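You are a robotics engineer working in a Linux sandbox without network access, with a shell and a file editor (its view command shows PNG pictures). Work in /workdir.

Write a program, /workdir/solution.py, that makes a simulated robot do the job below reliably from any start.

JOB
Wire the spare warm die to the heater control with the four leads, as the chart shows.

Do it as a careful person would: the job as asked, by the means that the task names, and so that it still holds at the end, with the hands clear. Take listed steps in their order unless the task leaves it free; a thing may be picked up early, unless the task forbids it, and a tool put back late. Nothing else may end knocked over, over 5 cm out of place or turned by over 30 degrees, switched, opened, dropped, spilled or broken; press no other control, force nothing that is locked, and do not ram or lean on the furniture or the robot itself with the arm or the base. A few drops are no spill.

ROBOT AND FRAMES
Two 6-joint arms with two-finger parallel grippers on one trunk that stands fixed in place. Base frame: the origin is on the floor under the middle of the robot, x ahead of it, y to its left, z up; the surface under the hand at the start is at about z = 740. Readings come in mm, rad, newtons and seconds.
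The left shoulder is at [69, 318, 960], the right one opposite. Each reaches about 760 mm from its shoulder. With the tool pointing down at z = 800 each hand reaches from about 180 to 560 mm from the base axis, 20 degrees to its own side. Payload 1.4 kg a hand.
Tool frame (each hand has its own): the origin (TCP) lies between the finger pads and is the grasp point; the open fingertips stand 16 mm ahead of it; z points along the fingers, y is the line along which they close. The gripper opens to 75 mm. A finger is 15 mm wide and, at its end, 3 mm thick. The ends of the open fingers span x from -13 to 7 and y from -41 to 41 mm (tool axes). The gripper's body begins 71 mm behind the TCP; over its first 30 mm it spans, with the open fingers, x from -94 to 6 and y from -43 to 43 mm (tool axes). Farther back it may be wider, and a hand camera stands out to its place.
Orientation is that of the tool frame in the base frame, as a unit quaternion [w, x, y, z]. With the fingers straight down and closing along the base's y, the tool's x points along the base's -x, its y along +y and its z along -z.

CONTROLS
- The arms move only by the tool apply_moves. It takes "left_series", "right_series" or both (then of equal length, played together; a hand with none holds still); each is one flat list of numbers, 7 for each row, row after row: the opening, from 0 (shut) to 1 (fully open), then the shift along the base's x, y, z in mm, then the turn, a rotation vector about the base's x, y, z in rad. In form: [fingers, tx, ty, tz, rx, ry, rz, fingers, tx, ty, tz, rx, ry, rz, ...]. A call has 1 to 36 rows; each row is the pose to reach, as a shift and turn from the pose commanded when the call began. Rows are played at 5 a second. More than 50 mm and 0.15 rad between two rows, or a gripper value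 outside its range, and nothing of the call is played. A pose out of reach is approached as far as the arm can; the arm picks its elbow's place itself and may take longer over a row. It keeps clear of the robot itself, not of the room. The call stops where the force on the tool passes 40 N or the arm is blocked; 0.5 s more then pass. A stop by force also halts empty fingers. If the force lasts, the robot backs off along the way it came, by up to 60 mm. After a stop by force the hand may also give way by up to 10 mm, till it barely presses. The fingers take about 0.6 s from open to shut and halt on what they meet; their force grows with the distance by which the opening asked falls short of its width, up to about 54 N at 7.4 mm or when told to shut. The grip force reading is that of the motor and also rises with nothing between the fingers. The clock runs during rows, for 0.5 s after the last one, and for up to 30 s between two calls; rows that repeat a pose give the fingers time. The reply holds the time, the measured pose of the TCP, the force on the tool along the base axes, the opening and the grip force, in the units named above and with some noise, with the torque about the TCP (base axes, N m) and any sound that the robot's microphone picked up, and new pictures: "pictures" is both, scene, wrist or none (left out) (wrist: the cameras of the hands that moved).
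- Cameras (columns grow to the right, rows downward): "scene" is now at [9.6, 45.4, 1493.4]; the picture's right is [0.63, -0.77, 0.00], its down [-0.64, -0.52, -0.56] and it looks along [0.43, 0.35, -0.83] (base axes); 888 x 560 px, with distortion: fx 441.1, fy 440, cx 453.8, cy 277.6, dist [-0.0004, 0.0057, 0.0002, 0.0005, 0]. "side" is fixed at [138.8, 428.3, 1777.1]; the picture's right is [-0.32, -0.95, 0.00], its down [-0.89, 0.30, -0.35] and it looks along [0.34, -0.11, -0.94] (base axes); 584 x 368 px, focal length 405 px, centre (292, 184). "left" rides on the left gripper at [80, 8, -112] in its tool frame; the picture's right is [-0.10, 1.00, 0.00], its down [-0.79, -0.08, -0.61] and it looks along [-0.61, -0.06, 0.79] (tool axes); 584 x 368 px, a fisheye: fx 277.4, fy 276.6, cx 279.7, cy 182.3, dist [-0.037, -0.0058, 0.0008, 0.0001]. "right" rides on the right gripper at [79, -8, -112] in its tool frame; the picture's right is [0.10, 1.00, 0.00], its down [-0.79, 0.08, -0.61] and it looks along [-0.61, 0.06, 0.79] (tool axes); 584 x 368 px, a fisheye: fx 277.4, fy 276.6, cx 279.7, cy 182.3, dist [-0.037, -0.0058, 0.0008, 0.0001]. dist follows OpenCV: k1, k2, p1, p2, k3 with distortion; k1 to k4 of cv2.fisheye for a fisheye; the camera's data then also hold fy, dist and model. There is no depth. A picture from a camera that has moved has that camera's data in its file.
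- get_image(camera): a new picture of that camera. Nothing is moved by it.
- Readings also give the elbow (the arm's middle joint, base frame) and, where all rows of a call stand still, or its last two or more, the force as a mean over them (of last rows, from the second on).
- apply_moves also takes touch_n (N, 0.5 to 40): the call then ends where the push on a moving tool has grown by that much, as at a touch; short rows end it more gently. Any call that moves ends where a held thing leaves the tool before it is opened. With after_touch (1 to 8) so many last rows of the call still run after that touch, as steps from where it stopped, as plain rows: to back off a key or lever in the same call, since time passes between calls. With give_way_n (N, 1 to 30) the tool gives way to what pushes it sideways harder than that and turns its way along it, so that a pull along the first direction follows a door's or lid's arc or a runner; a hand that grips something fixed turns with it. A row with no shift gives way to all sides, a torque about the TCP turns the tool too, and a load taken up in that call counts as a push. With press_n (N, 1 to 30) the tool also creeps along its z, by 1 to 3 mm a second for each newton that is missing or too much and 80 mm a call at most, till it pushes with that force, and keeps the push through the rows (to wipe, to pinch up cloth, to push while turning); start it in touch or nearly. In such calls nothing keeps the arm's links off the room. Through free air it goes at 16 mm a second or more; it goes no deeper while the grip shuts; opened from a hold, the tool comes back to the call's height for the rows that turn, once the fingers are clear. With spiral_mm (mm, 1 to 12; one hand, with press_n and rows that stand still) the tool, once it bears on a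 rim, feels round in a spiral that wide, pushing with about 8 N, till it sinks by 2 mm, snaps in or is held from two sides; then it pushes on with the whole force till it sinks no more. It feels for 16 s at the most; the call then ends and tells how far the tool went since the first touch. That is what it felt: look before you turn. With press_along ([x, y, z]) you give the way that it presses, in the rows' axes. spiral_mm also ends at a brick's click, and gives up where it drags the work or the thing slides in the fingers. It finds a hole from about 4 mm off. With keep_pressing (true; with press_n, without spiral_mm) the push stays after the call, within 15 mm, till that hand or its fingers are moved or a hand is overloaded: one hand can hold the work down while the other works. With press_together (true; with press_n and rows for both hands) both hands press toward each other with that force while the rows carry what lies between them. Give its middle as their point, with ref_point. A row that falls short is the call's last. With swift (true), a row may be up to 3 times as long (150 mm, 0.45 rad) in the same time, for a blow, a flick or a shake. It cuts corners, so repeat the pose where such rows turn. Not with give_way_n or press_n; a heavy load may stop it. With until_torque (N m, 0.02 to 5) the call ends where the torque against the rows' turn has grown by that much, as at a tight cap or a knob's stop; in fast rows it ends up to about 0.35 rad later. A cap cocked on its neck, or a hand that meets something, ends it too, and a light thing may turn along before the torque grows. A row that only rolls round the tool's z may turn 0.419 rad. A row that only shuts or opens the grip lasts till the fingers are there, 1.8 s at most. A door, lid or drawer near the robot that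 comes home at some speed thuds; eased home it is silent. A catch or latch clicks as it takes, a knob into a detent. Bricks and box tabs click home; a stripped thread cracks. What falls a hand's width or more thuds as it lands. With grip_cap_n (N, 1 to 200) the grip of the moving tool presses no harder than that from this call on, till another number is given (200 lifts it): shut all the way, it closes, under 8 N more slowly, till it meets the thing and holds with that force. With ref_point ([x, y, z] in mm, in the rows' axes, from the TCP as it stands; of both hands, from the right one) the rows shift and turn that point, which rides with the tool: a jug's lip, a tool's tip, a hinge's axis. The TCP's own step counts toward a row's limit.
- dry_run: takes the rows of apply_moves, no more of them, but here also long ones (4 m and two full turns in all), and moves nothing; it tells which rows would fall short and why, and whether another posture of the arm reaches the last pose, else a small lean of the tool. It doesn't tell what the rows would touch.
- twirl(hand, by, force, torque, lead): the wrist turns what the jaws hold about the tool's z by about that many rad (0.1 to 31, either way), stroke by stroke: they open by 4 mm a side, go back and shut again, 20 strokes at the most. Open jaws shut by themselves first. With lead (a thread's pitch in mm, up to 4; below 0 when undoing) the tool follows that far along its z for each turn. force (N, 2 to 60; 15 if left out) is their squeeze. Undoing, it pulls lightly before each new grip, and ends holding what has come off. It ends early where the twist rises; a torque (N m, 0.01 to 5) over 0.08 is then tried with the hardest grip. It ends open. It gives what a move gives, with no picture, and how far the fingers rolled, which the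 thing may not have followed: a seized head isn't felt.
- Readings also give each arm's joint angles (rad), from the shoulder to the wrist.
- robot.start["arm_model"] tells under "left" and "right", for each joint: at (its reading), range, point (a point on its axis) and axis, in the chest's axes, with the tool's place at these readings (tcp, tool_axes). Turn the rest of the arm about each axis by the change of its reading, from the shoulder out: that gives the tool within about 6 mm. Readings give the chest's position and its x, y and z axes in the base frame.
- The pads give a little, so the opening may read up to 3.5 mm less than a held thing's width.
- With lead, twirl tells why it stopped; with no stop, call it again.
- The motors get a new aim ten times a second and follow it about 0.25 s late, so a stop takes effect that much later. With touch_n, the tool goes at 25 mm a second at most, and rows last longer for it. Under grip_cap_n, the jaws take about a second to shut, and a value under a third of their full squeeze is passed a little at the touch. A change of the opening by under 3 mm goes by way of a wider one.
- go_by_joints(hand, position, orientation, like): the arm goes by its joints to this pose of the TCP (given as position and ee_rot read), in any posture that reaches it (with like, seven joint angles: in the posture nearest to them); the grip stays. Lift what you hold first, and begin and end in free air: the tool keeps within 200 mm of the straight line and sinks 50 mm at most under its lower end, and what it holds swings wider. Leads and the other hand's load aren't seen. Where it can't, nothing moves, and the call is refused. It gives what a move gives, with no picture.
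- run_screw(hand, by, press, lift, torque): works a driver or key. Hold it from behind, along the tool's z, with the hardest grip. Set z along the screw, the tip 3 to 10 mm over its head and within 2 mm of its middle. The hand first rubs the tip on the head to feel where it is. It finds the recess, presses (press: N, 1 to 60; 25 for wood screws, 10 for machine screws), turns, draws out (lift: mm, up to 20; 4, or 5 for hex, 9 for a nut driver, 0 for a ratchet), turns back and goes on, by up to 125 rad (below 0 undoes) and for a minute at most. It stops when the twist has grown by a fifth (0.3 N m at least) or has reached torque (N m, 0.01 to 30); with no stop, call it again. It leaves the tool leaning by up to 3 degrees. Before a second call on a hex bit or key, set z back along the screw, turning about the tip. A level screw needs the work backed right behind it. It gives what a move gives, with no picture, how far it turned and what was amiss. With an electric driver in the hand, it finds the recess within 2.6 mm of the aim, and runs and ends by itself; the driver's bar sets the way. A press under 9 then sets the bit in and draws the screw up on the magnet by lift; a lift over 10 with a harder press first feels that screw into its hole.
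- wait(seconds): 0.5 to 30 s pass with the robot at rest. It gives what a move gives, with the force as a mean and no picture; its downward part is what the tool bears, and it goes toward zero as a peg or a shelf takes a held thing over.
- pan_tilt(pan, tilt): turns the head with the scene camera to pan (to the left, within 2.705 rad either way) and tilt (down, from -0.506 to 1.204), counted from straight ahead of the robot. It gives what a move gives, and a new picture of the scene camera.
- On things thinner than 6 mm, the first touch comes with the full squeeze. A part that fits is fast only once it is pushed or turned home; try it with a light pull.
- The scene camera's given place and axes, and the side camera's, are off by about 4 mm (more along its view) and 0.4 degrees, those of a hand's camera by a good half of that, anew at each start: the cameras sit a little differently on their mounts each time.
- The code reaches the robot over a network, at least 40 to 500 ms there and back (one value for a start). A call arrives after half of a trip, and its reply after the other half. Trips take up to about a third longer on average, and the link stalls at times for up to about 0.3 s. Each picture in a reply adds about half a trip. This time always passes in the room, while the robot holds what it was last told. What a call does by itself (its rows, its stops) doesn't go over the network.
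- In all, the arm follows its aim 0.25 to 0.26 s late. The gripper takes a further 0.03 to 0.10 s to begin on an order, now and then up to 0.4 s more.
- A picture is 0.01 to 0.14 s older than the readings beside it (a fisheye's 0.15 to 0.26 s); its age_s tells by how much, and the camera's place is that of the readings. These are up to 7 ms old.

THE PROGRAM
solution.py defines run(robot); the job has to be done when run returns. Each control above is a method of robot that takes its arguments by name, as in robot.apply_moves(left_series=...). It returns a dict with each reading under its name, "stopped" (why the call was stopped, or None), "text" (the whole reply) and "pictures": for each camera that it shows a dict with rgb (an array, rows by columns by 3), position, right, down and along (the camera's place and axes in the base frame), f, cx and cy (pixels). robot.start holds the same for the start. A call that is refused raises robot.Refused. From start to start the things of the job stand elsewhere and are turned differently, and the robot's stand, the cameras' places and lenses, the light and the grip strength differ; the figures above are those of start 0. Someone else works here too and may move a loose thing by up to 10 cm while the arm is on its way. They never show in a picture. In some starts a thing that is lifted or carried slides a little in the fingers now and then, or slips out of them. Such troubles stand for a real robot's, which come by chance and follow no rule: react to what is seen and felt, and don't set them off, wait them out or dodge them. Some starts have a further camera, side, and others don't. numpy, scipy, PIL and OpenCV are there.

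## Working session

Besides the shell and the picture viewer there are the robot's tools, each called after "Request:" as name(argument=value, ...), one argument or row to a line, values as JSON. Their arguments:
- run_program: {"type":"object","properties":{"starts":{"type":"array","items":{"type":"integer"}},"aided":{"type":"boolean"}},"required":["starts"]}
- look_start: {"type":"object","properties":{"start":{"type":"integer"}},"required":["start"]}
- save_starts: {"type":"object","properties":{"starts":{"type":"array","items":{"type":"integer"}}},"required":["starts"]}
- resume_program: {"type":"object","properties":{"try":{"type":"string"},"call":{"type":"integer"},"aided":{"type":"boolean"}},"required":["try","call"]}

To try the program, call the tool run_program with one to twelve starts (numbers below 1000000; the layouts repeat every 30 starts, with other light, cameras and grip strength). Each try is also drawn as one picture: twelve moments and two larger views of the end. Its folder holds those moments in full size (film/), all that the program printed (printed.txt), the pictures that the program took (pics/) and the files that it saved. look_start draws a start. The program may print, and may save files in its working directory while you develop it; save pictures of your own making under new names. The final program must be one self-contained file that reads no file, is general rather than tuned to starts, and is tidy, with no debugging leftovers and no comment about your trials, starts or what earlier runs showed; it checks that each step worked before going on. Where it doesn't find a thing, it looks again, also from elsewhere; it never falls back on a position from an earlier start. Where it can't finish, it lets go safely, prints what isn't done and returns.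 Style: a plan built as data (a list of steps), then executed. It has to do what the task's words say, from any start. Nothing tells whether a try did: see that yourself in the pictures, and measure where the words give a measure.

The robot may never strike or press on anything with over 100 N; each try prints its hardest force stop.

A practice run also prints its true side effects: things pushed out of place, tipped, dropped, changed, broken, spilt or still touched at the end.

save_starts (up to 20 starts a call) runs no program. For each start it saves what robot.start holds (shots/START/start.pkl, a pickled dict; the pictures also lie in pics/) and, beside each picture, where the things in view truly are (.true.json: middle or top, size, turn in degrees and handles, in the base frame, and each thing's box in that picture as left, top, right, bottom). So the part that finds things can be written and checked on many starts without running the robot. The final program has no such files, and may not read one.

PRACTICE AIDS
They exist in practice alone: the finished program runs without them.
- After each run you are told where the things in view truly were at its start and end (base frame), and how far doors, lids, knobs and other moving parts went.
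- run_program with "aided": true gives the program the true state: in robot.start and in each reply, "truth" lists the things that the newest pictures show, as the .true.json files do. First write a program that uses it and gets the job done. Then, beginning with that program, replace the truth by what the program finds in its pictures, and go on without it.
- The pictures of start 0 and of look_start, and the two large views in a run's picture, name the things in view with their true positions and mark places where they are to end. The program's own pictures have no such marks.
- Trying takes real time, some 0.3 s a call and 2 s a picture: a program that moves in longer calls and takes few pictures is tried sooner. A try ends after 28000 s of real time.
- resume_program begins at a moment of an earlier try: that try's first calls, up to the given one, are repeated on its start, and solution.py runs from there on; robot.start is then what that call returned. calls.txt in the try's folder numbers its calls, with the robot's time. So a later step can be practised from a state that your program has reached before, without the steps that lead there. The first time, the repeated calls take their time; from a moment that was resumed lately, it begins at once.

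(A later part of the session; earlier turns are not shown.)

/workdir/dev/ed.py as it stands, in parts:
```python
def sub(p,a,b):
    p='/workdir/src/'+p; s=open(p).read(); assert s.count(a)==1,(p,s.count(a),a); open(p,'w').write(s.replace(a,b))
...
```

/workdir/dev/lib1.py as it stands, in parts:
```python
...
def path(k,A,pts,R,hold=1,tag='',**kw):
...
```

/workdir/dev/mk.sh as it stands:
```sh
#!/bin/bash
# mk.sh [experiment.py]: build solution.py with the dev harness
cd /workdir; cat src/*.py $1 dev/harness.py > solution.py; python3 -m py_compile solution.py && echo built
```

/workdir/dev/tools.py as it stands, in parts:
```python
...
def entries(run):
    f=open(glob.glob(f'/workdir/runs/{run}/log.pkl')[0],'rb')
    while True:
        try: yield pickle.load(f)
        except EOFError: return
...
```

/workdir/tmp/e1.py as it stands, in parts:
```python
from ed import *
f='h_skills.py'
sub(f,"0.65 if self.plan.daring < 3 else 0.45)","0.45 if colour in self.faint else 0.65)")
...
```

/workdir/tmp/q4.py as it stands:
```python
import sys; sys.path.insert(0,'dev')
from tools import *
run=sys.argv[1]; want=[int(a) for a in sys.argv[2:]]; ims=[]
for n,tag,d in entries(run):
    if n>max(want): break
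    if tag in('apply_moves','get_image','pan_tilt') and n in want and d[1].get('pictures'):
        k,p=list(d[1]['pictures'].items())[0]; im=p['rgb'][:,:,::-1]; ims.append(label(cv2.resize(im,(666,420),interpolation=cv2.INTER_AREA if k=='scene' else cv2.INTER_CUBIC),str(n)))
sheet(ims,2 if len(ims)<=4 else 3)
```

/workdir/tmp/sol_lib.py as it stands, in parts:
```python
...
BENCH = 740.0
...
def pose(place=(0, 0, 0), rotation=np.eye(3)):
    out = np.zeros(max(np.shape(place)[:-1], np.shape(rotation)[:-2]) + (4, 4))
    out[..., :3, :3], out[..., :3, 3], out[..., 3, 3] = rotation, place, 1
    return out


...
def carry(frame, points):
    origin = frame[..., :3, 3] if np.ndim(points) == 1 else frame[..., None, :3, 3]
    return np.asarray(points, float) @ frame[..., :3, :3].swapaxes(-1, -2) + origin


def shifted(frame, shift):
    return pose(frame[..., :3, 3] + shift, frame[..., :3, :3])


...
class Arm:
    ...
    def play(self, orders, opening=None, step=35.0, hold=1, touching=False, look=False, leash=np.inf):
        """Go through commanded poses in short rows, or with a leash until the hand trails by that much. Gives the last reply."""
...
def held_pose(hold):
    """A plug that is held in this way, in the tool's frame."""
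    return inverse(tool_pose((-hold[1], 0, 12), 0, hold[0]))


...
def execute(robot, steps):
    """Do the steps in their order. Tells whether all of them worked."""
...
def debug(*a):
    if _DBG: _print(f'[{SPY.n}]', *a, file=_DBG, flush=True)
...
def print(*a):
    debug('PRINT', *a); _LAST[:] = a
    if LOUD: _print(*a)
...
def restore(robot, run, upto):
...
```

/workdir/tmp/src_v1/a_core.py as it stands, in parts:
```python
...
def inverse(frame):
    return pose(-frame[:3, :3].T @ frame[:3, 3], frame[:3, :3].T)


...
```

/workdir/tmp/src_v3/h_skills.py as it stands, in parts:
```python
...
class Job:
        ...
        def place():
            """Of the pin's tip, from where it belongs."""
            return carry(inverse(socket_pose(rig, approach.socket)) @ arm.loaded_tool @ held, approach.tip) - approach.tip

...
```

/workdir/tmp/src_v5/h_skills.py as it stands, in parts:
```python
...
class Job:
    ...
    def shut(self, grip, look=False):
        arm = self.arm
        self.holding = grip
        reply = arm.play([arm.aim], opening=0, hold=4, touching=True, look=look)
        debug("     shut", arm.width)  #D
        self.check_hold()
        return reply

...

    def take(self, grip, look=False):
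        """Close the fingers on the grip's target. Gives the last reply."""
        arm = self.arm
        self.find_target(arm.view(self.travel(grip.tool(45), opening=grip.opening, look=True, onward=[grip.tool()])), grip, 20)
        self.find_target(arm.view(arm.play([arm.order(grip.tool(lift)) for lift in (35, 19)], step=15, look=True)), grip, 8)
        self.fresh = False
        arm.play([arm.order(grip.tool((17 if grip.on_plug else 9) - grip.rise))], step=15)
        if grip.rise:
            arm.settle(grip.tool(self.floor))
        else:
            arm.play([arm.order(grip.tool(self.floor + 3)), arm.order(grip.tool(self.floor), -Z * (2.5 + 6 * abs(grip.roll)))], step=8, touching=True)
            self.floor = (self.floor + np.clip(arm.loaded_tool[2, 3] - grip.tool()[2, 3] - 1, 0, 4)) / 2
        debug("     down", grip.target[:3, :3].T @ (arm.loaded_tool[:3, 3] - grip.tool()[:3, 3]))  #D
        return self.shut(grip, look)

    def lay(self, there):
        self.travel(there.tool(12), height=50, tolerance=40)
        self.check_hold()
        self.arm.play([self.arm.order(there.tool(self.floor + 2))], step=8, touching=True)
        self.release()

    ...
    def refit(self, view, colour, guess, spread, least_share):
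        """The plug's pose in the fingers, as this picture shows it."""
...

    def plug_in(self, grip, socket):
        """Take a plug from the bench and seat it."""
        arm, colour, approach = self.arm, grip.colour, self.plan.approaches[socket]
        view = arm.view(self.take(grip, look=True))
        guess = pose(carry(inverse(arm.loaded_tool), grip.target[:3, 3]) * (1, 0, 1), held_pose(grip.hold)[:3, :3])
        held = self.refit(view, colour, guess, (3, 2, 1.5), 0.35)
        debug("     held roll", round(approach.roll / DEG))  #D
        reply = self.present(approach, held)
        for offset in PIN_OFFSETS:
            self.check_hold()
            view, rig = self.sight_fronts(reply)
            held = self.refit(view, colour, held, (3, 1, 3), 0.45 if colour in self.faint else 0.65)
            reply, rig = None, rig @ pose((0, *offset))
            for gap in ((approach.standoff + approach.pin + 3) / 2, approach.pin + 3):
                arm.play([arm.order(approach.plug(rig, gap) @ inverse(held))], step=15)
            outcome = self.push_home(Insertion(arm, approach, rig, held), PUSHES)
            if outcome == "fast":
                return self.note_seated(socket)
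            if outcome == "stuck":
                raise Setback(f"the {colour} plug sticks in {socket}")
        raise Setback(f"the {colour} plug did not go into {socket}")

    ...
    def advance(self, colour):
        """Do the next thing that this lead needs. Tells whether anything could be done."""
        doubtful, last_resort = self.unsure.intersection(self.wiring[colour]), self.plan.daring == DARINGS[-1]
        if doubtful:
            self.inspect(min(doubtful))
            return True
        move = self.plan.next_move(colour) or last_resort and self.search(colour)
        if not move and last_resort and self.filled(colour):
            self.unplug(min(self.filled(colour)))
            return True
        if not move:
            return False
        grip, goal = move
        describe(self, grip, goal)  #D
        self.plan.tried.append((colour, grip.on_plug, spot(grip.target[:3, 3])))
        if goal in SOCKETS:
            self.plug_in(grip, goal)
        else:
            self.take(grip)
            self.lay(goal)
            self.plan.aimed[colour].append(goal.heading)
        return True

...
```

View /workdir/tmp/a.png

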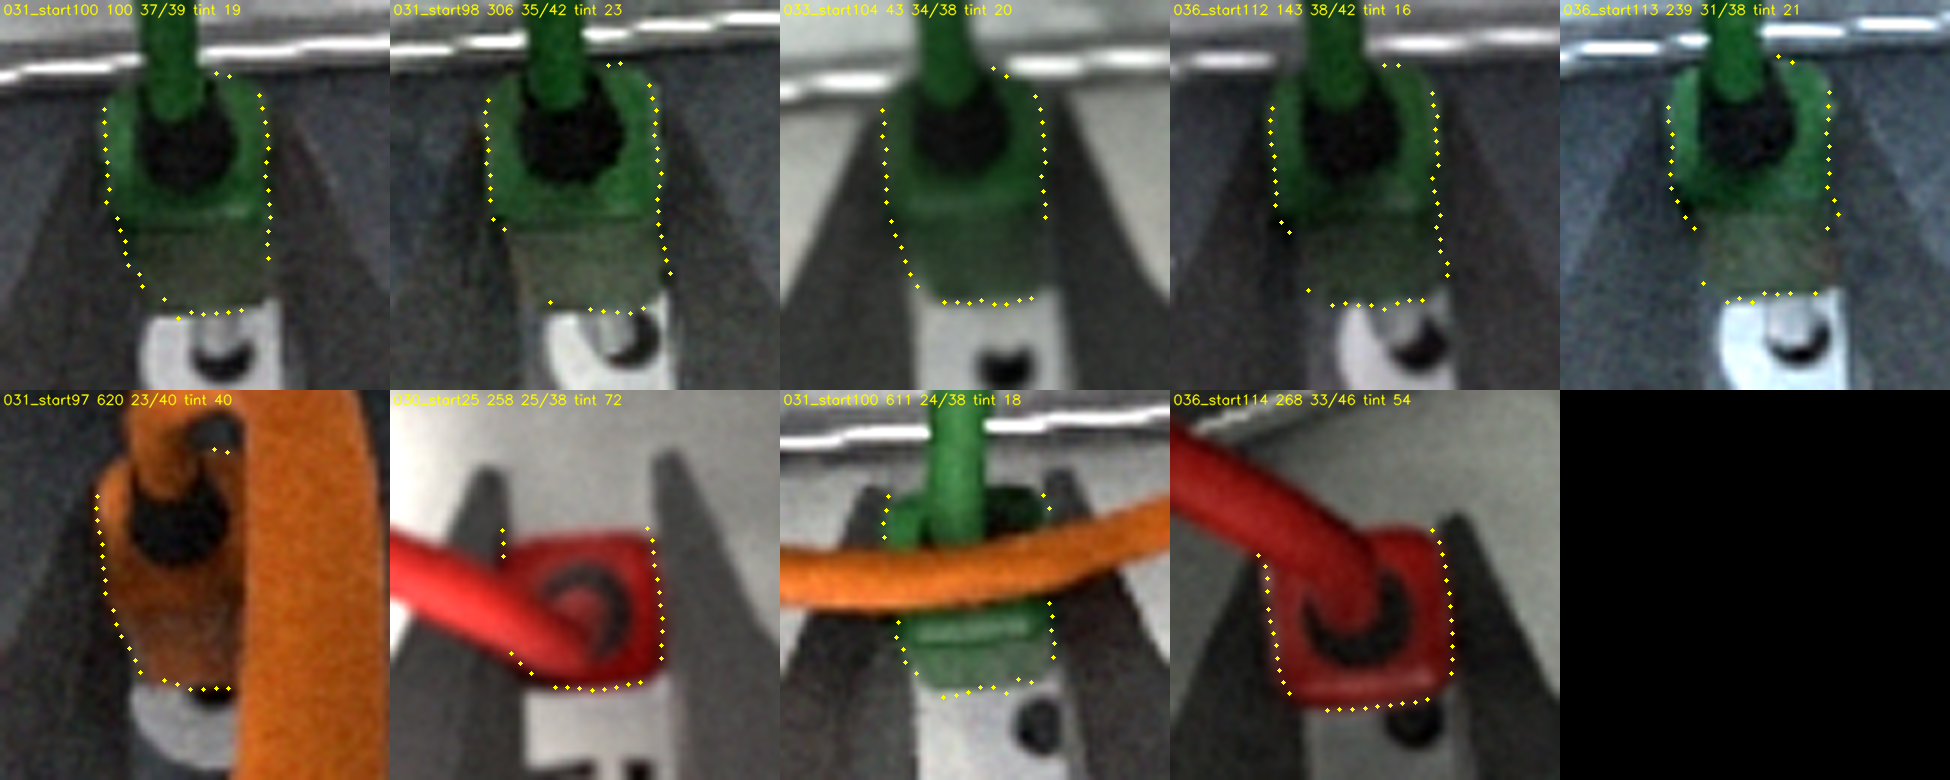

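```bash
cd /workdir; cat dev/x5.py; PYTHONPATH=dev python3 - <<'EOF'
from ed import *
sub('h_skills.py','''    def plug_in(self, grip, socket):
        """Take a plug from the bench and seat it."""
        arm, colour, approach = self.arm, grip.colour, self.plan.approaches[socket]
        view = arm.view(self.take(grip, look=True))
        guess = pose(carry(inverse(arm.loaded_tool), grip.target[:3, 3]) * (1, 0, 1), held_pose(grip.hold)[:3, :3])
        held = self.refit(view, colour, guess, (3, 2, 1.5), 0.35)
''','''    def shut_on_plug(self, grip, place):
        """Shut the fingers on a plug that lies at place. Gives its pose in them."""
        view = self.arm.view(self.shut(grip, look=True))
        guess = pose(carry(inverse(self.arm.loaded_tool), place) * (1, 0, 1), held_pose(grip.hold)[:3, :3])
        return self.refit(view, grip.colour, guess, (3, 2, 1.5), 0.35)

    def take_plug(self, grip):
        """Take a plug so that enough of it stands out before the fingers. Gives its pose in them."""
        arm = self.arm
        self.reach(grip)
        held = self.shut_on_plug(grip, grip.target[:3, 3])
        plug, too_deep = arm.loaded_tool @ held, grip.hold[1] + inverse(held)[0, 3]
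        if too_deep > 5:
            debug("     BENCH REGRIP", too_deep)  #D
            arm.play([arm.aim], opening=arm.width + 7, hold=2, touching=True)
            farther_back = shifted(arm.aim, -too_deep * plug[:3, 0])
            arm.play([shifted(farther_back, 8 * Z), farther_back], step=8, touching=True)
            held = self.shut_on_plug(grip, plug[:3, 3])
        return held

    def plug_in(self, grip, socket):
        """Take a plug from the bench and seat it."""
        arm, colour, approach = self.arm, grip.colour, self.plan.approaches[socket]
        held = self.take_plug(grip)
''')
sub('h_skills.py','''    def take(self, grip, look=False):
        """Close the fingers on the grip's target. Gives the last reply."""''','''    def reach(self, grip):
        """Bring the open fingers down round the grip's target."""''')
sub('h_skills.py','''  #D
        return self.shut(grip, look)
''','''  #D
''')
sub('h_skills.py','''            self.take(grip)
            self.lay(goal)''','''            self.reach(grip)
            self.shut(grip)
            self.lay(goal)''')
EOF
grep -n "self.take(\|self.reach(" src/*.py
```

```text
LOUD = False; CAP = 70
def run(robot):
    job = restore(robot, '033_start97', 377)
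    job.plan.tried = []
    t = job.travel
    job.travel = lambda goal, load=NO_LOAD, height=95.0, **kw: t(goal, load, 75 if height == 125 else height, **kw)
    execute(robot, [("blue", job.connect, ("blue", 1.6))] + [("let go", job.let_go, ()), ("take the hand away", job.park, ())])
    print(job.plan.seated, job.unsure)
src/f_arm.py:17:        self.take(robot.start)
src/f_arm.py:94:            self.take(reply)
src/h_skills.py:307:        self.reach(grip)
src/h_skills.py:401:            self.reach(grip)
```

```bash
cd /workdir; cat > dev/x6.py <<'EOF'
LOUD = False; CAP = 90
def run(robot):
    job = restore(robot, '036_start114', 255)
    execute(robot, [("red", job.connect, ("red", 1.6))] + [("let go", job.let_go, ()), ("take the hand away", job.park, ())])
    print(job.plan.seated, job.unsure)
EOF
dev/mk.sh dev/x6.py; sed -n 253,258p runs/036_start114/calls.txt | cut -c1-150
```

```text
built
253 514.9 s apply_moves
254 517.5 s apply_moves
255 518.8 s pan_tilt
256 519.7 s dry_run
257 524.5 s apply_moves
258 527.3 s apply_moves
```

Request:
resume_program(
  try="036_start114",
  call=254,
  aided=true,
)

```text
start 114: the program ran to its end; ended at 616 s after 57 calls; force stops 0; side effects: none; picture: runs/037_start114/film.png
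truly, at the start (base frame, mm): red lead middle [452.0, 140.0, 743.0]; red plug middle [254.0, 274.0, 747.0], turned -17.0 degrees; red plug middle [652.0, 7.0, 747.0], turned -80.0 degrees; orange lead middle [335.0, 50.0, 743.0]; orange plug middle [197.0, 246.0, 747.0], turned 152.0 degrees; orange plug middle [475.0, -145.0, 747.0], turned -93.0 degrees; green lead middle [359.0, 314.0, 743.0]; green plug middle [196.0, 504.0, 747.0], turned 132.0 degrees; green plug middle [535.0, 137.0, 747.0], turned -46.0 degrees; blue lead middle [347.0, 146.0, 743.0]; blue plug middle [197.0, 344.0, 747.0], turned -108.0 degrees; blue plug middle [517.0, -40.0, 747.0], turned -112.0 degrees; wiring chart middle [516.0, 469.0, 903.0], turned -46.0 degrees
truly, at the end (base frame, mm): red lead middle [353.0, 211.0, 765.0]; red plug middle [286.0, 385.0, 786.0], turned -35.0 degrees; red plug middle [521.0, 150.0, 785.0], turned -53.0 degrees; orange lead middle [334.0, 49.0, 743.0]; orange plug middle [197.0, 246.0, 747.0], turned -172.0 degrees; orange plug middle [475.0, -145.0, 747.0], turned -150.0 degrees; green lead middle [379.0, 184.0, 764.0]; green plug middle [361.0, 324.0, 785.0], turned -45.0 degrees; green plug middle [562.0, 124.0, 785.0], turned 135.0 degrees; blue lead middle [377.0, 171.0, 743.0]; blue plug middle [199.0, 342.0, 747.0], turned 131.0 degrees; blue plug middle [514.0, -38.0, 747.0], turned -54.0 degrees
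{'T1', 'C', 'D', 'H1'} set() calls 57 cpu 4
```

```bash
cd /workdir; cut -c1-200 runs/037_start114/debug.txt | grep -v "approach\|gap "
```

```text
[1] survey {'red': (1, 43), 'orange': (2, 50), 'green': (0, 39), 'blue': (2, 35)}
[1]   PLUG red [-132.   45.  -18.] -> H1 style 37 0 24  (0.38, 0.0)
[4]      fits [0.98, 0.93, 0.91]
[4]      plug seen [ 0.8  2.2 -0.7] -5 1.19 0.98
[5]      fits [1.0, 0.98, 0.98]
[5]      plug seen [1.1 0.4 1.1] 1 1.26 1.0
[7]      down [-2.1  1.8 -0.3]
[8]      shut 13.1
[8]      refit [-7.  -0.1  0.6] hold [-4.7  0.1  8.6] 0.67
[8]      BENCH REGRIP 6.267535858798296
[11]      shut 13.1
[11]      refit [-3.  -0.4 -0.6] hold [-9.   0.4  9.6] 0.71
[11]      held roll 20
[11] route risk 17.2
[17]      refit [ 0.5 -0.5 -0.9] hold [-9.4  1.  10.5] 0.67
[20]       push 0 [-10.9  -0.3   0.4] [-1.5  0.5] ([283.0, 376.0, 790.0], 79)
[21]       push 0 [-9.7 -0.2  0.6] [-1.3  0.3] ([283.0, 378.0, 790.0], 79)
[22]       push 3 [-8.2  0.1  0.5] [-1.2 -0.1] ([284.0, 379.0, 790.0], 79)
[23]       push 6 [-7.5  0.5  0.8] [-1.3 -0.4] ([284.0, 380.0, 790.0], 78)
[24]       push 9 [-6.6  0.8  0.6] [-1.5 -0.9] ([284.0, 380.0, 790.0], 78)
[25]       push 12 [-5.9  1.5  0.5] [-2.  -1.3] ([284.0, 381.0, 790.0], 78)
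[26]       push 15 [-5.3  1.6  0.7] [-2.9 -1.6] ([284.0, 381.0, 790.0], 79)
[27]       push 0 [-6.  -0.   0.1] [0. 0.] ([285.0, 381.0, 790.0], 79)
[28]       push 0 [-7.2 -1.4  0.1] [0. 0.] ([286.0, 380.0, 789.0], 80)
[29]       push -3 [-7.9 -1.  -0.1] [0. 0.] ([286.0, 380.0, 789.0], 80)
[30]       push -6 [-8.1 -1.  -0.2] [0. 0.] ([286.0, 380.0, 789.0], 80)
[30] PRINT Setback: the robot's own body is in the way
[37] survey {'red': (1, 44), 'orange': (2, 49), 'green': (0, 41), 'blue': (2, 29)}
[44]      shut 13.0
[45]       push 0 [-2.9  1.   0.8] [-0.5 -0.7] ([283.0, 381.0, 787.0], 85)
[46]       push 3 [-2.8  1.5  0.7] [-1.1 -1.1] ([283.0, 381.0, 787.0], 85)
[47]       push 6 [-2.1  1.8  0.9] [-2.  -1.6] ([283.0, 382.0, 787.0], 85)
[48]    .. heard: snap
[48]       push 9 [0.9 2.4 1.1] [-3.1 -2.1] ([286.0, 384.0, 787.0], 86)
[49]       push 11 [2.  2.6 1.1] [-3.1 -2.1] ([286.0, 385.0, 786.0], 86)
[50]       push 0 [1.2 0.1 0.7] [-3.1 -2.1] ([286.0, 385.0, 786.0], 86)
[57] survey {'red': (0, 46), 'orange': (2, 48), 'green': (0, 40), 'blue': (2, 26)}
[57] PRINT {'T1', 'C', 'D', 'H1'} set()
```

```bash
cd /workdir; dev/mk.sh; cp -r src tmp/src_v6
```

```text
built
```

Request:
run_program(
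  starts=[135,136,144,123,139,145,148,149,120,121,122,124],
  aided=true,
)

```text
start 135: the program ran to its end; ended at 1701 s after 1001 calls; force stops 0; side effects: hl red lead a is still touched; picture: runs/038_start135/film.png
truly, at the start (base frame, mm): red lead middle [341.0, 284.0, 746.0]; red plug middle [236.0, 496.0, 747.0], turned 148.0 degrees; red plug middle [477.0, 81.0, 747.0], turned 125.0 degrees; orange lead middle [398.0, 112.0, 743.0]; orange plug middle [197.0, 242.0, 747.0], turned 169.0 degrees; orange plug middle [599.0, -17.0, 747.0], turned -63.0 degrees; green lead middle [346.0, 286.0, 743.0]; green plug middle [158.0, 450.0, 747.0], turned 129.0 degrees; green plug middle [534.0, 121.0, 747.0], turned -38.0 degrees; blue lead middle [380.0, 170.0, 744.0]; blue plug middle [220.0, 363.0, 747.0], turned 98.0 degrees; blue plug middle [533.0, -28.0, 747.0], turned -51.0 degrees; wiring chart middle [687.0, 336.0, 903.0], turned -54.0 degrees
truly, at the end (base frame, mm): red lead middle [239.0, 197.0, 760.0]; red plug middle [373.0, 82.0, 750.0], turned -108.0 degrees; red plug middle [286.0, 384.0, 784.0], turned -52.0 degrees; orange lead middle [309.0, 209.0, 760.0]; orange plug middle [320.0, 350.0, 785.0], turned -50.0 degrees; orange plug middle [453.0, 217.0, 785.0], turned -117.0 degrees; green lead middle [402.0, 149.0, 768.0]; green plug middle [361.0, 325.0, 785.0], turned -48.0 degrees; green plug middle [562.0, 124.0, 785.0], turned -147.0 degrees; blue lead middle [378.0, 177.0, 780.0]; blue plug middle [395.0, 290.0, 785.0], turned 176.0 degrees; blue plug middle [494.0, 192.0, 785.0], turned -45.0 degrees; wiring chart middle [687.0, 336.0, 903.0], turned -54.0 degrees
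CAPPED calls 1001 cpu 78

start 136: the program ran to its end; ended at 1223 s after 663 calls; force stops 1, the hardest at 40 N; side effects: none; picture: runs/038_start136/film.png
truly, at the start (base frame, mm): red lead middle [460.0, 100.0, 743.0]; red plug middle [308.0, 285.0, 747.0], turned 167.0 degrees; red plug middle [614.0, -83.0, 747.0], turned -97.0 degrees; orange lead middle [298.0, 181.0, 743.0]; orange plug middle [179.0, 389.0, 747.0], turned 147.0 degrees; orange plug middle [418.0, -27.0, 747.0], turned -99.0 degrees; green lead middle [320.0, 340.0, 743.0]; green plug middle [207.0, 562.0, 747.0], turned -106.0 degrees; green plug middle [477.0, 141.0, 747.0], turned 155.0 degrees; blue lead middle [454.0, 200.0, 743.0]; blue plug middle [279.0, 382.0, 747.0], turned -49.0 degrees; blue plug middle [610.0, 8.0, 747.0], turned 144.0 degrees; wiring chart middle [629.0, 394.0, 903.0], turned -44.0 degrees; fuse carton middle [325.0, 792.0, 757.0], turned -39.0 degrees
truly, at the end (base frame, mm): red lead middle [361.0, 214.0, 775.0]; red plug middle [286.0, 385.0, 785.0], turned -45.0 degrees; red plug middle [518.0, 147.0, 785.0], turned 58.0 degrees; orange lead middle [302.0, 202.0, 761.0]; orange plug middle [320.0, 351.0, 785.0], turned 87.0 degrees; orange plug middle [453.0, 218.0, 785.0], turned -149.0 degrees; green lead middle [381.0, 180.0, 770.0]; green plug middle [361.0, 324.0, 785.0], turned 143.0 degrees; green plug middle [562.0, 124.0, 785.0], turned -21.0 degrees; blue lead middle [473.0, 192.0, 764.0]; blue plug middle [395.0, 291.0, 785.0], turned 135.0 degrees; blue plug middle [494.0, 192.0, 785.0], turned -45.0 degrees
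All four leads are plugged in as the chart shows. calls 663 cpu 50

start 144: the program ran to its end; ended at 1132 s after 618 calls; force stops 0; side effects: none; picture: runs/038_start144/film.png
truly, at the start (base frame, mm): red lead middle [452.0, 140.0, 743.0]; red plug middle [254.0, 274.0, 747.0], turned -17.0 degrees; red plug middle [652.0, 7.0, 747.0], turned -80.0 degrees; orange lead middle [335.0, 50.0, 743.0]; orange plug middle [197.0, 246.0, 747.0], turned 152.0 degrees; orange plug middle [475.0, -145.0, 747.0], turned -93.0 degrees; green lead middle [359.0, 314.0, 743.0]; green plug middle [196.0, 504.0, 747.0], turned 132.0 degrees; green plug middle [535.0, 137.0, 747.0], turned -46.0 degrees; blue lead middle [347.0, 146.0, 743.0]; blue plug middle [197.0, 344.0, 747.0], turned -108.0 degrees; blue plug middle [517.0, -40.0, 747.0], turned -112.0 degrees; wiring chart middle [516.0, 469.0, 903.0], turned -46.0 degrees
truly, at the end (base frame, mm): red lead middle [337.0, 201.0, 765.0]; red plug middle [286.0, 384.0, 784.0], turned -49.0 degrees; red plug middle [521.0, 150.0, 784.0], turned -140.0 degrees; orange lead middle [327.0, 252.0, 777.0]; orange plug middle [320.0, 351.0, 785.0], turned -49.0 degrees; orange plug middle [453.0, 218.0, 785.0], turned -139.0 degrees; green lead middle [378.0, 146.0, 761.0]; green plug middle [361.0, 324.0, 785.0], turned -147.0 degrees; green plug middle [562.0, 124.0, 785.0], turned 175.0 degrees; blue lead middle [346.0, 151.0, 762.0]; blue plug middle [395.0, 290.0, 785.0], turned -150.0 degrees; blue plug middle [494.0, 192.0, 785.0], turned 142.0 degrees
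All four leads are plugged in as the chart shows. calls 618 cpu 52

start 123: the program ran to its end; ended at 807 s after 407 calls; force stops 1, the hardest at 40 N; side effects: none; picture: runs/038_start123/film.png
truly, at the start (base frame, mm): red lead middle [374.0, 188.0, 743.0]; red plug middle [212.0, 365.0, 747.0], turned 171.0 degrees; red plug middle [537.0, 13.0, 747.0], turned -94.0 degrees; orange lead middle [393.0, -8.0, 743.0]; orange plug middle [238.0, 174.0, 747.0], turned 157.0 degrees; orange plug middle [550.0, -189.0, 747.0], turned -88.0 degrees; green lead middle [437.0, 236.0, 743.0]; green plug middle [274.0, 425.0, 747.0], turned 169.0 degrees; green plug middle [614.0, 59.0, 747.0], turned -46.0 degrees; blue lead middle [382.0, 74.0, 743.0]; blue plug middle [200.0, 246.0, 747.0], turned 114.0 degrees; blue plug middle [563.0, -99.0, 747.0], turned -25.0 degrees; wiring chart middle [611.0, 403.0, 903.0], turned -51.0 degrees
truly, at the end (base frame, mm): red lead middle [411.0, 133.0, 758.0]; red plug middle [357.0, 314.0, 785.0], turned 157.0 degrees; red plug middle [592.0, 79.0, 784.0], turned 145.0 degrees; orange lead middle [374.0, 129.0, 763.0]; orange plug middle [391.0, 281.0, 785.0], turned 108.0 degrees; orange plug middle [524.0, 148.0, 785.0], turned -98.0 degrees; green lead middle [450.0, 74.0, 761.0]; green plug middle [432.0, 254.0, 785.0], turned 20.0 degrees; green plug middle [633.0, 53.0, 785.0], turned 135.0 degrees; blue lead middle [420.0, 75.0, 761.0]; blue plug middle [466.0, 220.0, 785.0], turned 151.0 degrees; blue plug middle [565.0, 121.0, 785.0], turned -144.0 degrees
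All four leads are plugged in as the chart shows. calls 407 cpu 34

start 139: the program ran to its end; ended at 1779 s after 883 calls; force stops 0; side effects: none; picture: runs/038_start139/film.png
truly, at the start (base frame, mm): red lead middle [544.0, 41.0, 743.0]; red plug middle [367.0, 201.0, 747.0], turned 155.0 degrees; red plug middle [728.0, -111.0, 747.0], turned -57.0 degrees; orange lead middle [346.0, 50.0, 743.0]; orange plug middle [190.0, 232.0, 747.0], turned 158.0 degrees; orange plug middle [503.0, -131.0, 747.0], turned -88.0 degrees; green lead middle [507.0, 131.0, 745.0]; green plug middle [346.0, 317.0, 747.0], turned 118.0 degrees; green plug middle [649.0, -72.0, 747.0], turned -49.0 degrees; blue lead middle [406.0, 229.0, 743.0]; blue plug middle [221.0, 396.0, 747.0], turned 113.0 degrees; blue plug middle [589.0, 60.0, 747.0], turned -24.0 degrees; wiring chart middle [645.0, 397.0, 903.0], turned -51.0 degrees
truly, at the end (base frame, mm): red lead middle [408.0, 140.0, 762.0]; red plug middle [357.0, 314.0, 785.0], turned -78.0 degrees; red plug middle [591.0, 80.0, 785.0], turned 136.0 degrees; orange lead middle [372.0, 164.0, 777.0]; orange plug middle [391.0, 281.0, 785.0], turned 107.0 degrees; orange plug middle [523.0, 148.0, 785.0], turned -169.0 degrees; green lead middle [458.0, 65.0, 759.0]; green plug middle [431.0, 253.0, 785.0], turned -130.0 degrees; green plug middle [633.0, 53.0, 785.0], turned 136.0 degrees; blue lead middle [405.0, 115.0, 758.0]; blue plug middle [466.0, 220.0, 785.0], turned -157.0 degrees; blue plug middle [565.0, 121.0, 785.0], turned -91.0 degrees
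All four leads are plugged in as the chart shows. calls 883 cpu 69

start 145: the program ran to its end; ended at 712 s after 430 calls; force stops 0; side effects: none; picture: runs/038_start145/film.png
truly, at the start (base frame, mm): red lead middle [488.0, 132.0, 743.0]; red plug middle [296.0, 275.0, 747.0], turned -179.0 degrees; red plug middle [681.0, -10.0, 747.0], turned -83.0 degrees; orange lead middle [512.0, 19.0, 743.0]; orange plug middle [341.0, 188.0, 747.0], turned -82.0 degrees; orange plug middle [686.0, -147.0, 747.0], turned 154.0 degrees; green lead middle [414.0, 241.0, 744.0]; green plug middle [275.0, 449.0, 747.0], turned -54.0 degrees; green plug middle [556.0, 36.0, 747.0], turned -4.0 degrees; blue lead middle [418.0, 84.0, 743.0]; blue plug middle [244.0, 262.0, 747.0], turned 114.0 degrees; blue plug middle [592.0, -94.0, 747.0], turned -32.0 degrees; wiring chart middle [730.0, 346.0, 903.0], turned -49.0 degrees
truly, at the end (base frame, mm): red lead middle [411.0, 133.0, 764.0]; red plug middle [357.0, 314.0, 785.0], turned -18.0 degrees; red plug middle [591.0, 80.0, 785.0], turned 130.0 degrees; orange lead middle [376.0, 128.0, 760.0]; orange plug middle [391.0, 280.0, 785.0], turned 86.0 degrees; orange plug middle [524.0, 148.0, 785.0], turned 159.0 degrees; green lead middle [448.0, 103.0, 765.0]; green plug middle [432.0, 254.0, 785.0], turned -67.0 degrees; green plug middle [633.0, 53.0, 785.0], turned -45.0 degrees; blue lead middle [420.0, 74.0, 763.0]; blue plug middle [466.0, 220.0, 785.0], turned 80.0 degrees; blue plug middle [565.0, 121.0, 785.0], turned -82.0 degrees
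All four leads are plugged in as the chart shows. calls 430 cpu 34

start 148: the program ran to its end; ended at 1187 s after 654 calls; force stops 0; side effects: none; picture: runs/038_start148/film.png
truly, at the start (base frame, mm): red lead middle [558.0, 108.0, 743.0]; red plug middle [389.0, 278.0, 747.0], turned 173.0 degrees; red plug middle [728.0, -61.0, 747.0], turned -92.0 degrees; orange lead middle [445.0, -47.0, 743.0]; orange plug middle [294.0, 140.0, 747.0], turned 156.0 degrees; orange plug middle [596.0, -233.0, 747.0], turned -90.0 degrees; green lead middle [401.0, 266.0, 743.0]; green plug middle [262.0, 475.0, 747.0], turned -176.0 degrees; green plug middle [567.0, 78.0, 747.0], turned -107.0 degrees; blue lead middle [366.0, 108.0, 743.0]; blue plug middle [202.0, 297.0, 747.0], turned 109.0 degrees; blue plug middle [529.0, -81.0, 747.0], turned -30.0 degrees; wiring chart middle [651.0, 351.0, 903.0], turned -48.0 degrees
truly, at the end (base frame, mm): red lead middle [407.0, 132.0, 760.0]; red plug middle [357.0, 314.0, 785.0], turned 169.0 degrees; red plug middle [592.0, 80.0, 785.0], turned 138.0 degrees; orange lead middle [384.0, 122.0, 761.0]; orange plug middle [391.0, 280.0, 785.0], turned -41.0 degrees; orange plug middle [524.0, 148.0, 785.0], turned -163.0 degrees; green lead middle [440.0, 91.0, 763.0]; green plug middle [431.0, 253.0, 785.0], turned 135.0 degrees; green plug middle [633.0, 53.0, 785.0], turned -45.0 degrees; blue lead middle [422.0, 75.0, 761.0]; blue plug middle [466.0, 220.0, 785.0], turned 135.0 degrees; blue plug middle [565.0, 121.0, 785.0], turned 168.0 degrees
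All four leads are plugged in as the chart shows. calls 654 cpu 42

start 149: the program ran to its end; ended at 893 s after 532 calls; force stops 0; side effects: none; picture: runs/038_start149/film.png
truly, at the start (base frame, mm): red lead middle [513.0, 76.0, 743.0]; red plug middle [331.0, 233.0, 747.0], turned -57.0 degrees; red plug middle [705.0, -68.0, 747.0], turned 163.0 degrees; orange lead middle [355.0, 41.0, 743.0]; orange plug middle [208.0, 230.0, 747.0], turned 155.0 degrees; orange plug middle [503.0, -148.0, 747.0], turned -91.0 degrees; green lead middle [444.0, 161.0, 743.0]; green plug middle [251.0, 319.0, 747.0], turned 107.0 degrees; green plug middle [637.0, 2.0, 747.0], turned -35.0 degrees; blue lead middle [325.0, 219.0, 745.0]; blue plug middle [203.0, 435.0, 747.0], turned -175.0 degrees; blue plug middle [481.0, 20.0, 747.0], turned 144.0 degrees; wiring chart middle [644.0, 357.0, 903.0], turned -42.0 degrees; fuse carton middle [396.0, 721.0, 757.0], turned -39.0 degrees
truly, at the end (base frame, mm): red lead middle [411.0, 130.0, 760.0]; red plug middle [357.0, 314.0, 785.0], turned 67.0 degrees; red plug middle [592.0, 80.0, 784.0], turned 161.0 degrees; orange lead middle [373.0, 129.0, 763.0]; orange plug middle [391.0, 280.0, 785.0], turned 70.0 degrees; orange plug middle [523.0, 148.0, 785.0], turned 172.0 degrees; green lead middle [450.0, 84.0, 758.0]; green plug middle [432.0, 254.0, 785.0], turned -62.0 degrees; green plug middle [633.0, 53.0, 785.0], turned 136.0 degrees; blue lead middle [413.0, 87.0, 763.0]; blue plug middle [466.0, 220.0, 785.0], turned -29.0 degrees; blue plug middle [565.0, 121.0, 785.0], turned -145.0 degrees
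All four leads are plugged in as the chart shows. calls 532 cpu 44

start 120: the program ran to its end; ended at 762 s after 419 calls; force stops 0; side effects: none; picture: runs/038_start120/film.png
truly, at the start (base frame, mm): red lead middle [403.0, 276.0, 743.0]; red plug middle [426.0, 515.0, 747.0], turned 123.0 degrees; red plug middle [382.0, 37.0, 747.0], turned -142.0 degrees; orange lead middle [301.0, 295.0, 743.0]; orange plug middle [279.0, 534.0, 747.0], turned 122.0 degrees; orange plug middle [325.0, 57.0, 747.0], turned -123.0 degrees; green lead middle [502.0, 299.0, 743.0]; green plug middle [500.0, 549.0, 747.0], turned 82.0 degrees; green plug middle [502.0, 49.0, 747.0], turned -85.0 degrees; blue lead middle [521.0, 434.0, 743.0]; blue plug middle [524.0, 684.0, 747.0], turned 59.0 degrees; blue plug middle [523.0, 183.0, 747.0], turned -87.0 degrees
truly, at the end (base frame, mm): red lead middle [430.0, 355.0, 766.0]; red plug middle [525.0, 520.0, 784.0], turned 154.0 degrees; red plug middle [525.0, 188.0, 785.0], turned -143.0 degrees; orange lead middle [406.0, 378.0, 760.0]; orange plug middle [525.0, 472.0, 785.0], turned -169.0 degrees; orange plug middle [525.0, 284.0, 784.0], turned 173.0 degrees; green lead middle [421.0, 275.0, 764.0]; green plug middle [535.0, 424.0, 785.0], turned -104.0 degrees; green plug middle [535.0, 140.0, 785.0], turned 95.0 degrees; blue lead middle [459.0, 362.0, 759.0]; blue plug middle [535.0, 376.0, 785.0], turned -97.0 degrees; blue plug middle [535.0, 236.0, 785.0], turned 19.0 degrees
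All four leads are plugged in as the chart shows. calls 419 cpu 41

start 121: the program ran to its end; ended at 701 s after 392 calls; force stops 0; side effects: none; picture: runs/038_start121/film.png
truly, at the start (base frame, mm): red lead middle [402.0, 376.0, 744.0]; red plug middle [346.0, 606.0, 747.0], turned 122.0 degrees; red plug middle [445.0, 142.0, 747.0], turned -178.0 degrees; orange lead middle [321.0, 237.0, 743.0]; orange plug middle [294.0, 475.0, 747.0], turned 124.0 degrees; orange plug middle [351.0, -1.0, 747.0], turned -122.0 degrees; green lead middle [518.0, 255.0, 744.0]; green plug middle [475.0, 505.0, 747.0], turned -93.0 degrees; green plug middle [593.0, 19.0, 747.0], turned -126.0 degrees; blue lead middle [415.0, 415.0, 745.0]; blue plug middle [424.0, 662.0, 747.0], turned 17.0 degrees; blue plug middle [381.0, 171.0, 747.0], turned -101.0 degrees
truly, at the end (base frame, mm): red lead middle [430.0, 359.0, 763.0]; red plug middle [525.0, 520.0, 785.0], turned 150.0 degrees; red plug middle [525.0, 188.0, 785.0], turned -140.0 degrees; orange lead middle [407.0, 376.0, 760.0]; orange plug middle [525.0, 472.0, 785.0], turned 137.0 degrees; orange plug middle [524.0, 283.0, 785.0], turned -105.0 degrees; green lead middle [439.0, 246.0, 769.0]; green plug middle [535.0, 424.0, 785.0], turned -133.0 degrees; green plug middle [535.0, 140.0, 785.0], turned -93.0 degrees; blue lead middle [428.0, 346.0, 764.0]; blue plug middle [535.0, 376.0, 785.0], turned -80.0 degrees; blue plug middle [535.0, 236.0, 785.0], turned 90.0 degrees
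All four leads are plugged in as the chart shows. calls 392 cpu 38

start 122: the program ran to its end; ended at 778 s after 417 calls; force stops 0; side effects: none; picture: runs/038_start122/film.png
truly, at the start (base frame, mm): red lead middle [454.0, 267.0, 743.0]; red plug middle [432.0, 506.0, 747.0], turned 134.0 degrees; red plug middle [479.0, 29.0, 747.0], turned -131.0 degrees; orange lead middle [319.0, 275.0, 743.0]; orange plug middle [318.0, 515.0, 747.0], turned 117.0 degrees; orange plug middle [322.0, 36.0, 747.0], turned -129.0 degrees; green lead middle [646.0, 237.0, 743.0]; green plug middle [603.0, -6.0, 747.0], turned 18.0 degrees; blue lead middle [376.0, 442.0, 743.0]; blue plug middle [368.0, 692.0, 747.0], turned 69.0 degrees; blue plug middle [383.0, 192.0, 747.0], turned -69.0 degrees
truly, at the end (base frame, mm): red lead middle [433.0, 354.0, 758.0]; red plug middle [524.0, 520.0, 785.0], turned 113.0 degrees; red plug middle [524.0, 189.0, 785.0], turned 115.0 degrees; orange lead middle [405.0, 380.0, 762.0]; orange plug middle [524.0, 472.0, 785.0], turned -150.0 degrees; orange plug middle [524.0, 284.0, 785.0], turned 159.0 degrees; green lead middle [427.0, 292.0, 759.0]; green plug middle [535.0, 140.0, 785.0], turned -122.0 degrees; green plug middle [535.0, 424.0, 785.0], turned 152.0 degrees; blue lead middle [399.0, 308.0, 761.0]; blue plug middle [535.0, 376.0, 785.0], turned 147.0 degrees; blue plug middle [535.0, 236.0, 785.0], turned 160.0 degrees
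All four leads are plugged in as the chart shows. calls 417 cpu 40

start 124: the program ran to its end; ended at 707 s after 358 calls; force stops 0; side effects: none; picture: runs/038_start124/film.png
truly, at the start (base frame, mm): red lead middle [484.0, 416.0, 744.0]; red plug middle [532.0, 650.0, 747.0], turned 89.0 degrees; red plug middle [433.0, 182.0, 747.0], turned -103.0 degrees; orange lead middle [314.0, 239.0, 743.0]; orange plug middle [289.0, 478.0, 747.0], turned 123.0 degrees; orange plug middle [341.0, 1.0, 747.0], turned -123.0 degrees; green lead middle [456.0, 299.0, 744.0]; green plug middle [398.0, 541.0, 747.0], turned 117.0 degrees; green plug middle [485.0, 56.0, 747.0], turned -87.0 degrees; blue lead middle [436.0, 402.0, 743.0]; blue plug middle [468.0, 646.0, 747.0], turned 62.0 degrees; blue plug middle [386.0, 158.0, 747.0], turned -95.0 degrees
truly, at the end (base frame, mm): red lead middle [434.0, 355.0, 757.0]; red plug middle [524.0, 520.0, 785.0], turned 144.0 degrees; red plug middle [524.0, 188.0, 784.0], turned -169.0 degrees; orange lead middle [405.0, 379.0, 761.0]; orange plug middle [524.0, 472.0, 784.0], turned 158.0 degrees; orange plug middle [524.0, 284.0, 784.0], turned 154.0 degrees; green lead middle [419.0, 282.0, 761.0]; green plug middle [535.0, 424.0, 785.0], turned -172.0 degrees; green plug middle [535.0, 140.0, 785.0], turned 95.0 degrees; blue lead middle [400.0, 309.0, 761.0]; blue plug middle [535.0, 376.0, 785.0], turned -177.0 degrees; blue plug middle [535.0, 236.0, 785.0], turned 96.0 degrees
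All four leads are plugged in as the chart shows. calls 358 cpu 18
```

```bash
cd /workdir; python3 dev/sum.py 038 | sed 's/[0-9]*:risk[0-9]* //g' | cut -c1-1500 | head -12; grep -n "gap C\|UNPLUG\|stopped\|PLUG red\|Setback" runs/038_start136/debug.txt | cut -c1-150
```

```text
038_start120 35:M b 52:C b 69:P b>T2 * 105:P b>B * 152:P g>D * 199:C g 234:P g>T1 * 272:P r>H1 * 305:P r>C * 343:P o>H2 * 380:P o>A * 419:<<All four leads are plugged in as the chart shows.>>

038_start121 36:P g>D * 70:P g>T1 * 117:P b>T2 * 161:C b 182:P b>B * 226:P r>H1 * 260:C r 284:P r>C * 319:P o>H2 * 354:P o>A * 392:<<All four leads are plugged in as the chart shows.>>

038_start122 37:C g 56:M g 75:P g>D * 114:C g 133:P g>T1 * 168:P r>H1 * 204:C r 223:P r>C * 260:P b>T2 * 300:P b>B * 344:P o>H2 * 379:P o>A * 417:<<All four leads are plugged in as the chart shows.>>

038_start123 33:M g 39:STOP  stopped in row 4 (left hand): the force on the tool passed  51:C g 68:P g>D roll-25 * 103:P g>T1 * 140:P r>H1 * 173:P r>C roll-10 * 210:P b>B * 259:M b 281:P b>T2 * 315:M o 336:P o>A * 377:P o>H2 * 407:<<All four leads are plugged in as the chart shows.>>

038_start124 35:P r>H1 * 64:P r>C * 102:P g>T1 * 152:P g>D * 198:P b>T2 * 239:P b>B * 280:P o>H2 * 318:P o>A * 358:<<All four leads are plugged in as the chart shows.>>

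038_start135 32:M g 49:P g>D * 86:<<Could not plug in the green lead: it is put off>> 86:M r 110:P r>C * 144:C r 163:M r 187:P r>H1 roll20 * 221:P b>B * 265:C b 341:P b>T2 * 388:P o>A * 424:M o 446:M o 470:M o 497:C o 517:M o 542:P o>H2 roll10 * 584:C g 603:HEARD  pop 606:C g 651:M g 660:<<the green lead is not properly in the fingers>> 668:<<Could not plug in the green lead: it is put off>> 710:OOR 710:<<the robot's own body is in the way>> 747:C r 803:OOR 803:<<the robot's own body is in the way>> 844:OOR 844:<<the robot's own body is in the way>> 881:M r 905:<<Could not plug in the red lead: it is put off>> 905:C g 909:<<the green lead is not where it was>> 913:C g 955:P g>T1 * 994:P r>C

113:[155] PRINT Setback: there is no room for the hand at the blue lead
147:[223] PRINT Setback: the blue plug does not sit well in the fingers
269:[376] PRINT Setback: the blue plug did not go into B
310:[429]    !! stopped stopped in row 3 (left hand): the force on the tool passed its limit at 40 N (the readings are from after the stop); the comma
318:[450]   MOVEPLUG red [-218.   40.   32.] -> [-90. 150.  62.] expect [-89. 151.  52.] [-109. -279.  -88.] style 15 0 180  (0.09, 3.93, [502, 1]) pl
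330:[471]   PLUG red [-112. -325.  -97.] -> C style 37 0 0  (0.1, 0.0)
375:[533] gap C 5.8 -4.2 1.28
380:[533]   PLUG red [-97. 125.  29.] -> H1 style 37 0 0  (0.0, 0.0)
400:[564] gap C 5.6 -4.2 1.28
429:[605] gap C 5.7 -4.2 1.28
442:[629] gap C 5.7 -4.0 1.28
471:[663] gap C 5.7 -4.1 1.28
```

```bash
cd /workdir; sed -n 330,376p runs/038_start136/debug.txt | cut -c1-170; grep "gap " runs/038_start136/debug.txt | tail -8;  python3 tmp/q4.py 038_start136 $(python3 - <<'EOF'
import sys; sys.path.insert(0,'dev')
from tools import *
print(*[n for n,t,d in entries('038_start136') if 471<n<=533 and t in('apply_moves','get_image','pan_tilt') and d[1].get('pictures')][-6:])
EOF
)
```

```text
[471]   PLUG red [-112. -325.  -97.] -> C style 37 0 0  (0.1, 0.0)
[471] route risk 29.0
[475]      fits [1.0, 1.0, 0.93]
[475]      plug seen [-2.   8.   1.7] 2 1.22 1.0
[476]      fits [1.0, 1.0, 0.93]
[476]      plug seen [1.2 2.2 1.1] 1 1.12 1.0
[478]      down [-1.3 -2.5  0.5]
[479]      shut 12.9
[479]      refit [ 3.7 -0.6  0.3] hold [-16.6   0.6   9.7] 0.95
[479]      held roll 0
[490]      refit [ 3.4 -0.6 -0.8] hold [-20.    1.2  10.5] 0.97
[493]       push 0 [-11.2   0.4  -0.6] [0.1 0.5] ([509.0, 139.0, 785.0], 91)
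[494]       push 0 [-7.8  1.4 -0.6] [-0.1  0.8] ([510.0, 142.0, 785.0], 91)
[495]       push 0 [-6.7 -3.5  0.3] [-0.9  1.2] ([514.0, 139.0, 786.0], 91)
[496]       push 3 [-6.3 -5.4 -1.1] [1.2 1. ] ([515.0, 138.0, 785.0], 91)
[497]       push 6 [-2.1 -6.   1.6] [4.4 1.6] ([519.0, 140.0, 787.0], 92)
[498]       push 6 [-1.8 -6.2  1.2] [7.  0.7] ([519.0, 140.0, 787.0], 92)
[499]       push 9 [-1.4 -5.6  1.3] [7.  0.7] ([519.0, 140.0, 787.0], 92)
[500]       push 12 [-0.8 -5.6  1.3] [7.  0.7] ([519.0, 140.0, 787.0], 92)
[501]       push 15 [-0.7 -5.3  1.1] [7.  0.7] ([519.0, 140.0, 787.0], 92)
[502]       push 0 [-4.  -3.  -0.5] [0. 0.] ([516.0, 141.0, 785.0], 91)
[502]      REGRIP 0.0
[504]       push 0 [-4.  -2.  -0.9] [0. 0.] ([513.0, 143.0, 784.0], 92)
[506]       push 6 [3.  0.7 1.2] [1.1 0.8] ([517.0, 146.0, 784.0], 93)
[507]       push 4 [2.8 0.5 1.2] [1.1 0.8] ([517.0, 146.0, 784.0], 92)
[508]       push 7 [3.9 0.5 1. ] [1.1 0.8] ([517.0, 147.0, 784.0], 92)
[509]       push 10 [5.  0.7 1.2] [1.1 0.8] ([518.0, 147.0, 784.0], 92)
[510]       push 13 [6.8 0.7 1.2] [1.1 0.8] ([519.0, 148.0, 784.0], 92)
[511]       push 13 [6.8 0.7 1.2] [1.1 0.8] ([519.0, 148.0, 784.0], 92)
[512]       push 16 [7.3 1.2 0.9] [1.1 0.8] ([519.0, 148.0, 784.0], 92)
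[513]       push 19 [7.5 1.2 0.7] [1.1 0.8] ([519.0, 148.0, 784.0], 92)
[514]       push 0 [ 2.4 -0.5  1.4] [0. 0.] ([518.0, 147.0, 784.0], 92)
[514]      REGRIP 0.0
[516]       push 0 [ 2.2 -0.6 -0.9] [0. 0.] ([518.0, 147.0, 784.0], 92)
[518]       push 6 [ 3.9  0.7 -1.3] [0. 0.] ([518.0, 147.0, 784.0], 92)
[519]       push 6 [ 3.9  0.7 -1.3] [0. 0.] ([518.0, 147.0, 784.0], 92)
[520]       push 9 [ 4.4  0.9 -1.1] [0. 0.] ([518.0, 147.0, 784.0], 92)
[521]       push 12 [ 5.1  0.8 -1.3] [0. 0.] ([518.0, 148.0, 784.0], 92)
[522]       push 15 [ 6.4  1.1 -1.2] [0. 0.] ([519.0, 148.0, 784.0], 92)
[523]       push 18 [ 7.2  1.6 -1.2] [0. 0.] ([519.0, 148.0, 784.0], 92)
[524]    .. heard: snap
[524]       push 21 [ 7.3  1.4 -1. ] [0. 0.] ([519.0, 148.0, 784.0], 92)
[525]       push 15 [ 6.7  1.1 -1.3] [0. 0.] ([519.0, 148.0, 784.0], 92)
[526]       push 0 [ 3.1  0.1 -0.9] [0. 0.] ([518.0, 147.0, 784.0], 91)
[533] survey {'red': (1, 48), 'orange': (1, 49), 'green': (0, 42), 'blue': (0, 25)}
[533] gap C 5.8 -4.2 1.28
[533] gap T1 0.3 0.1 1.24
[663] gap C 5.7 -4.1 1.28
[663] gap H1 -0.4 0.6 1.23
[663] gap H2 -1.4 1.0 1.16
[663] gap A -0.3 -2.3 1.26
[663] gap T1 0.4 0.2 1.26
[663] gap D 1.8 -5.0 1.24
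[663] gap T2 0.0 -0.4 1.11
[663] gap B 1.0 -3.0 0.87
```

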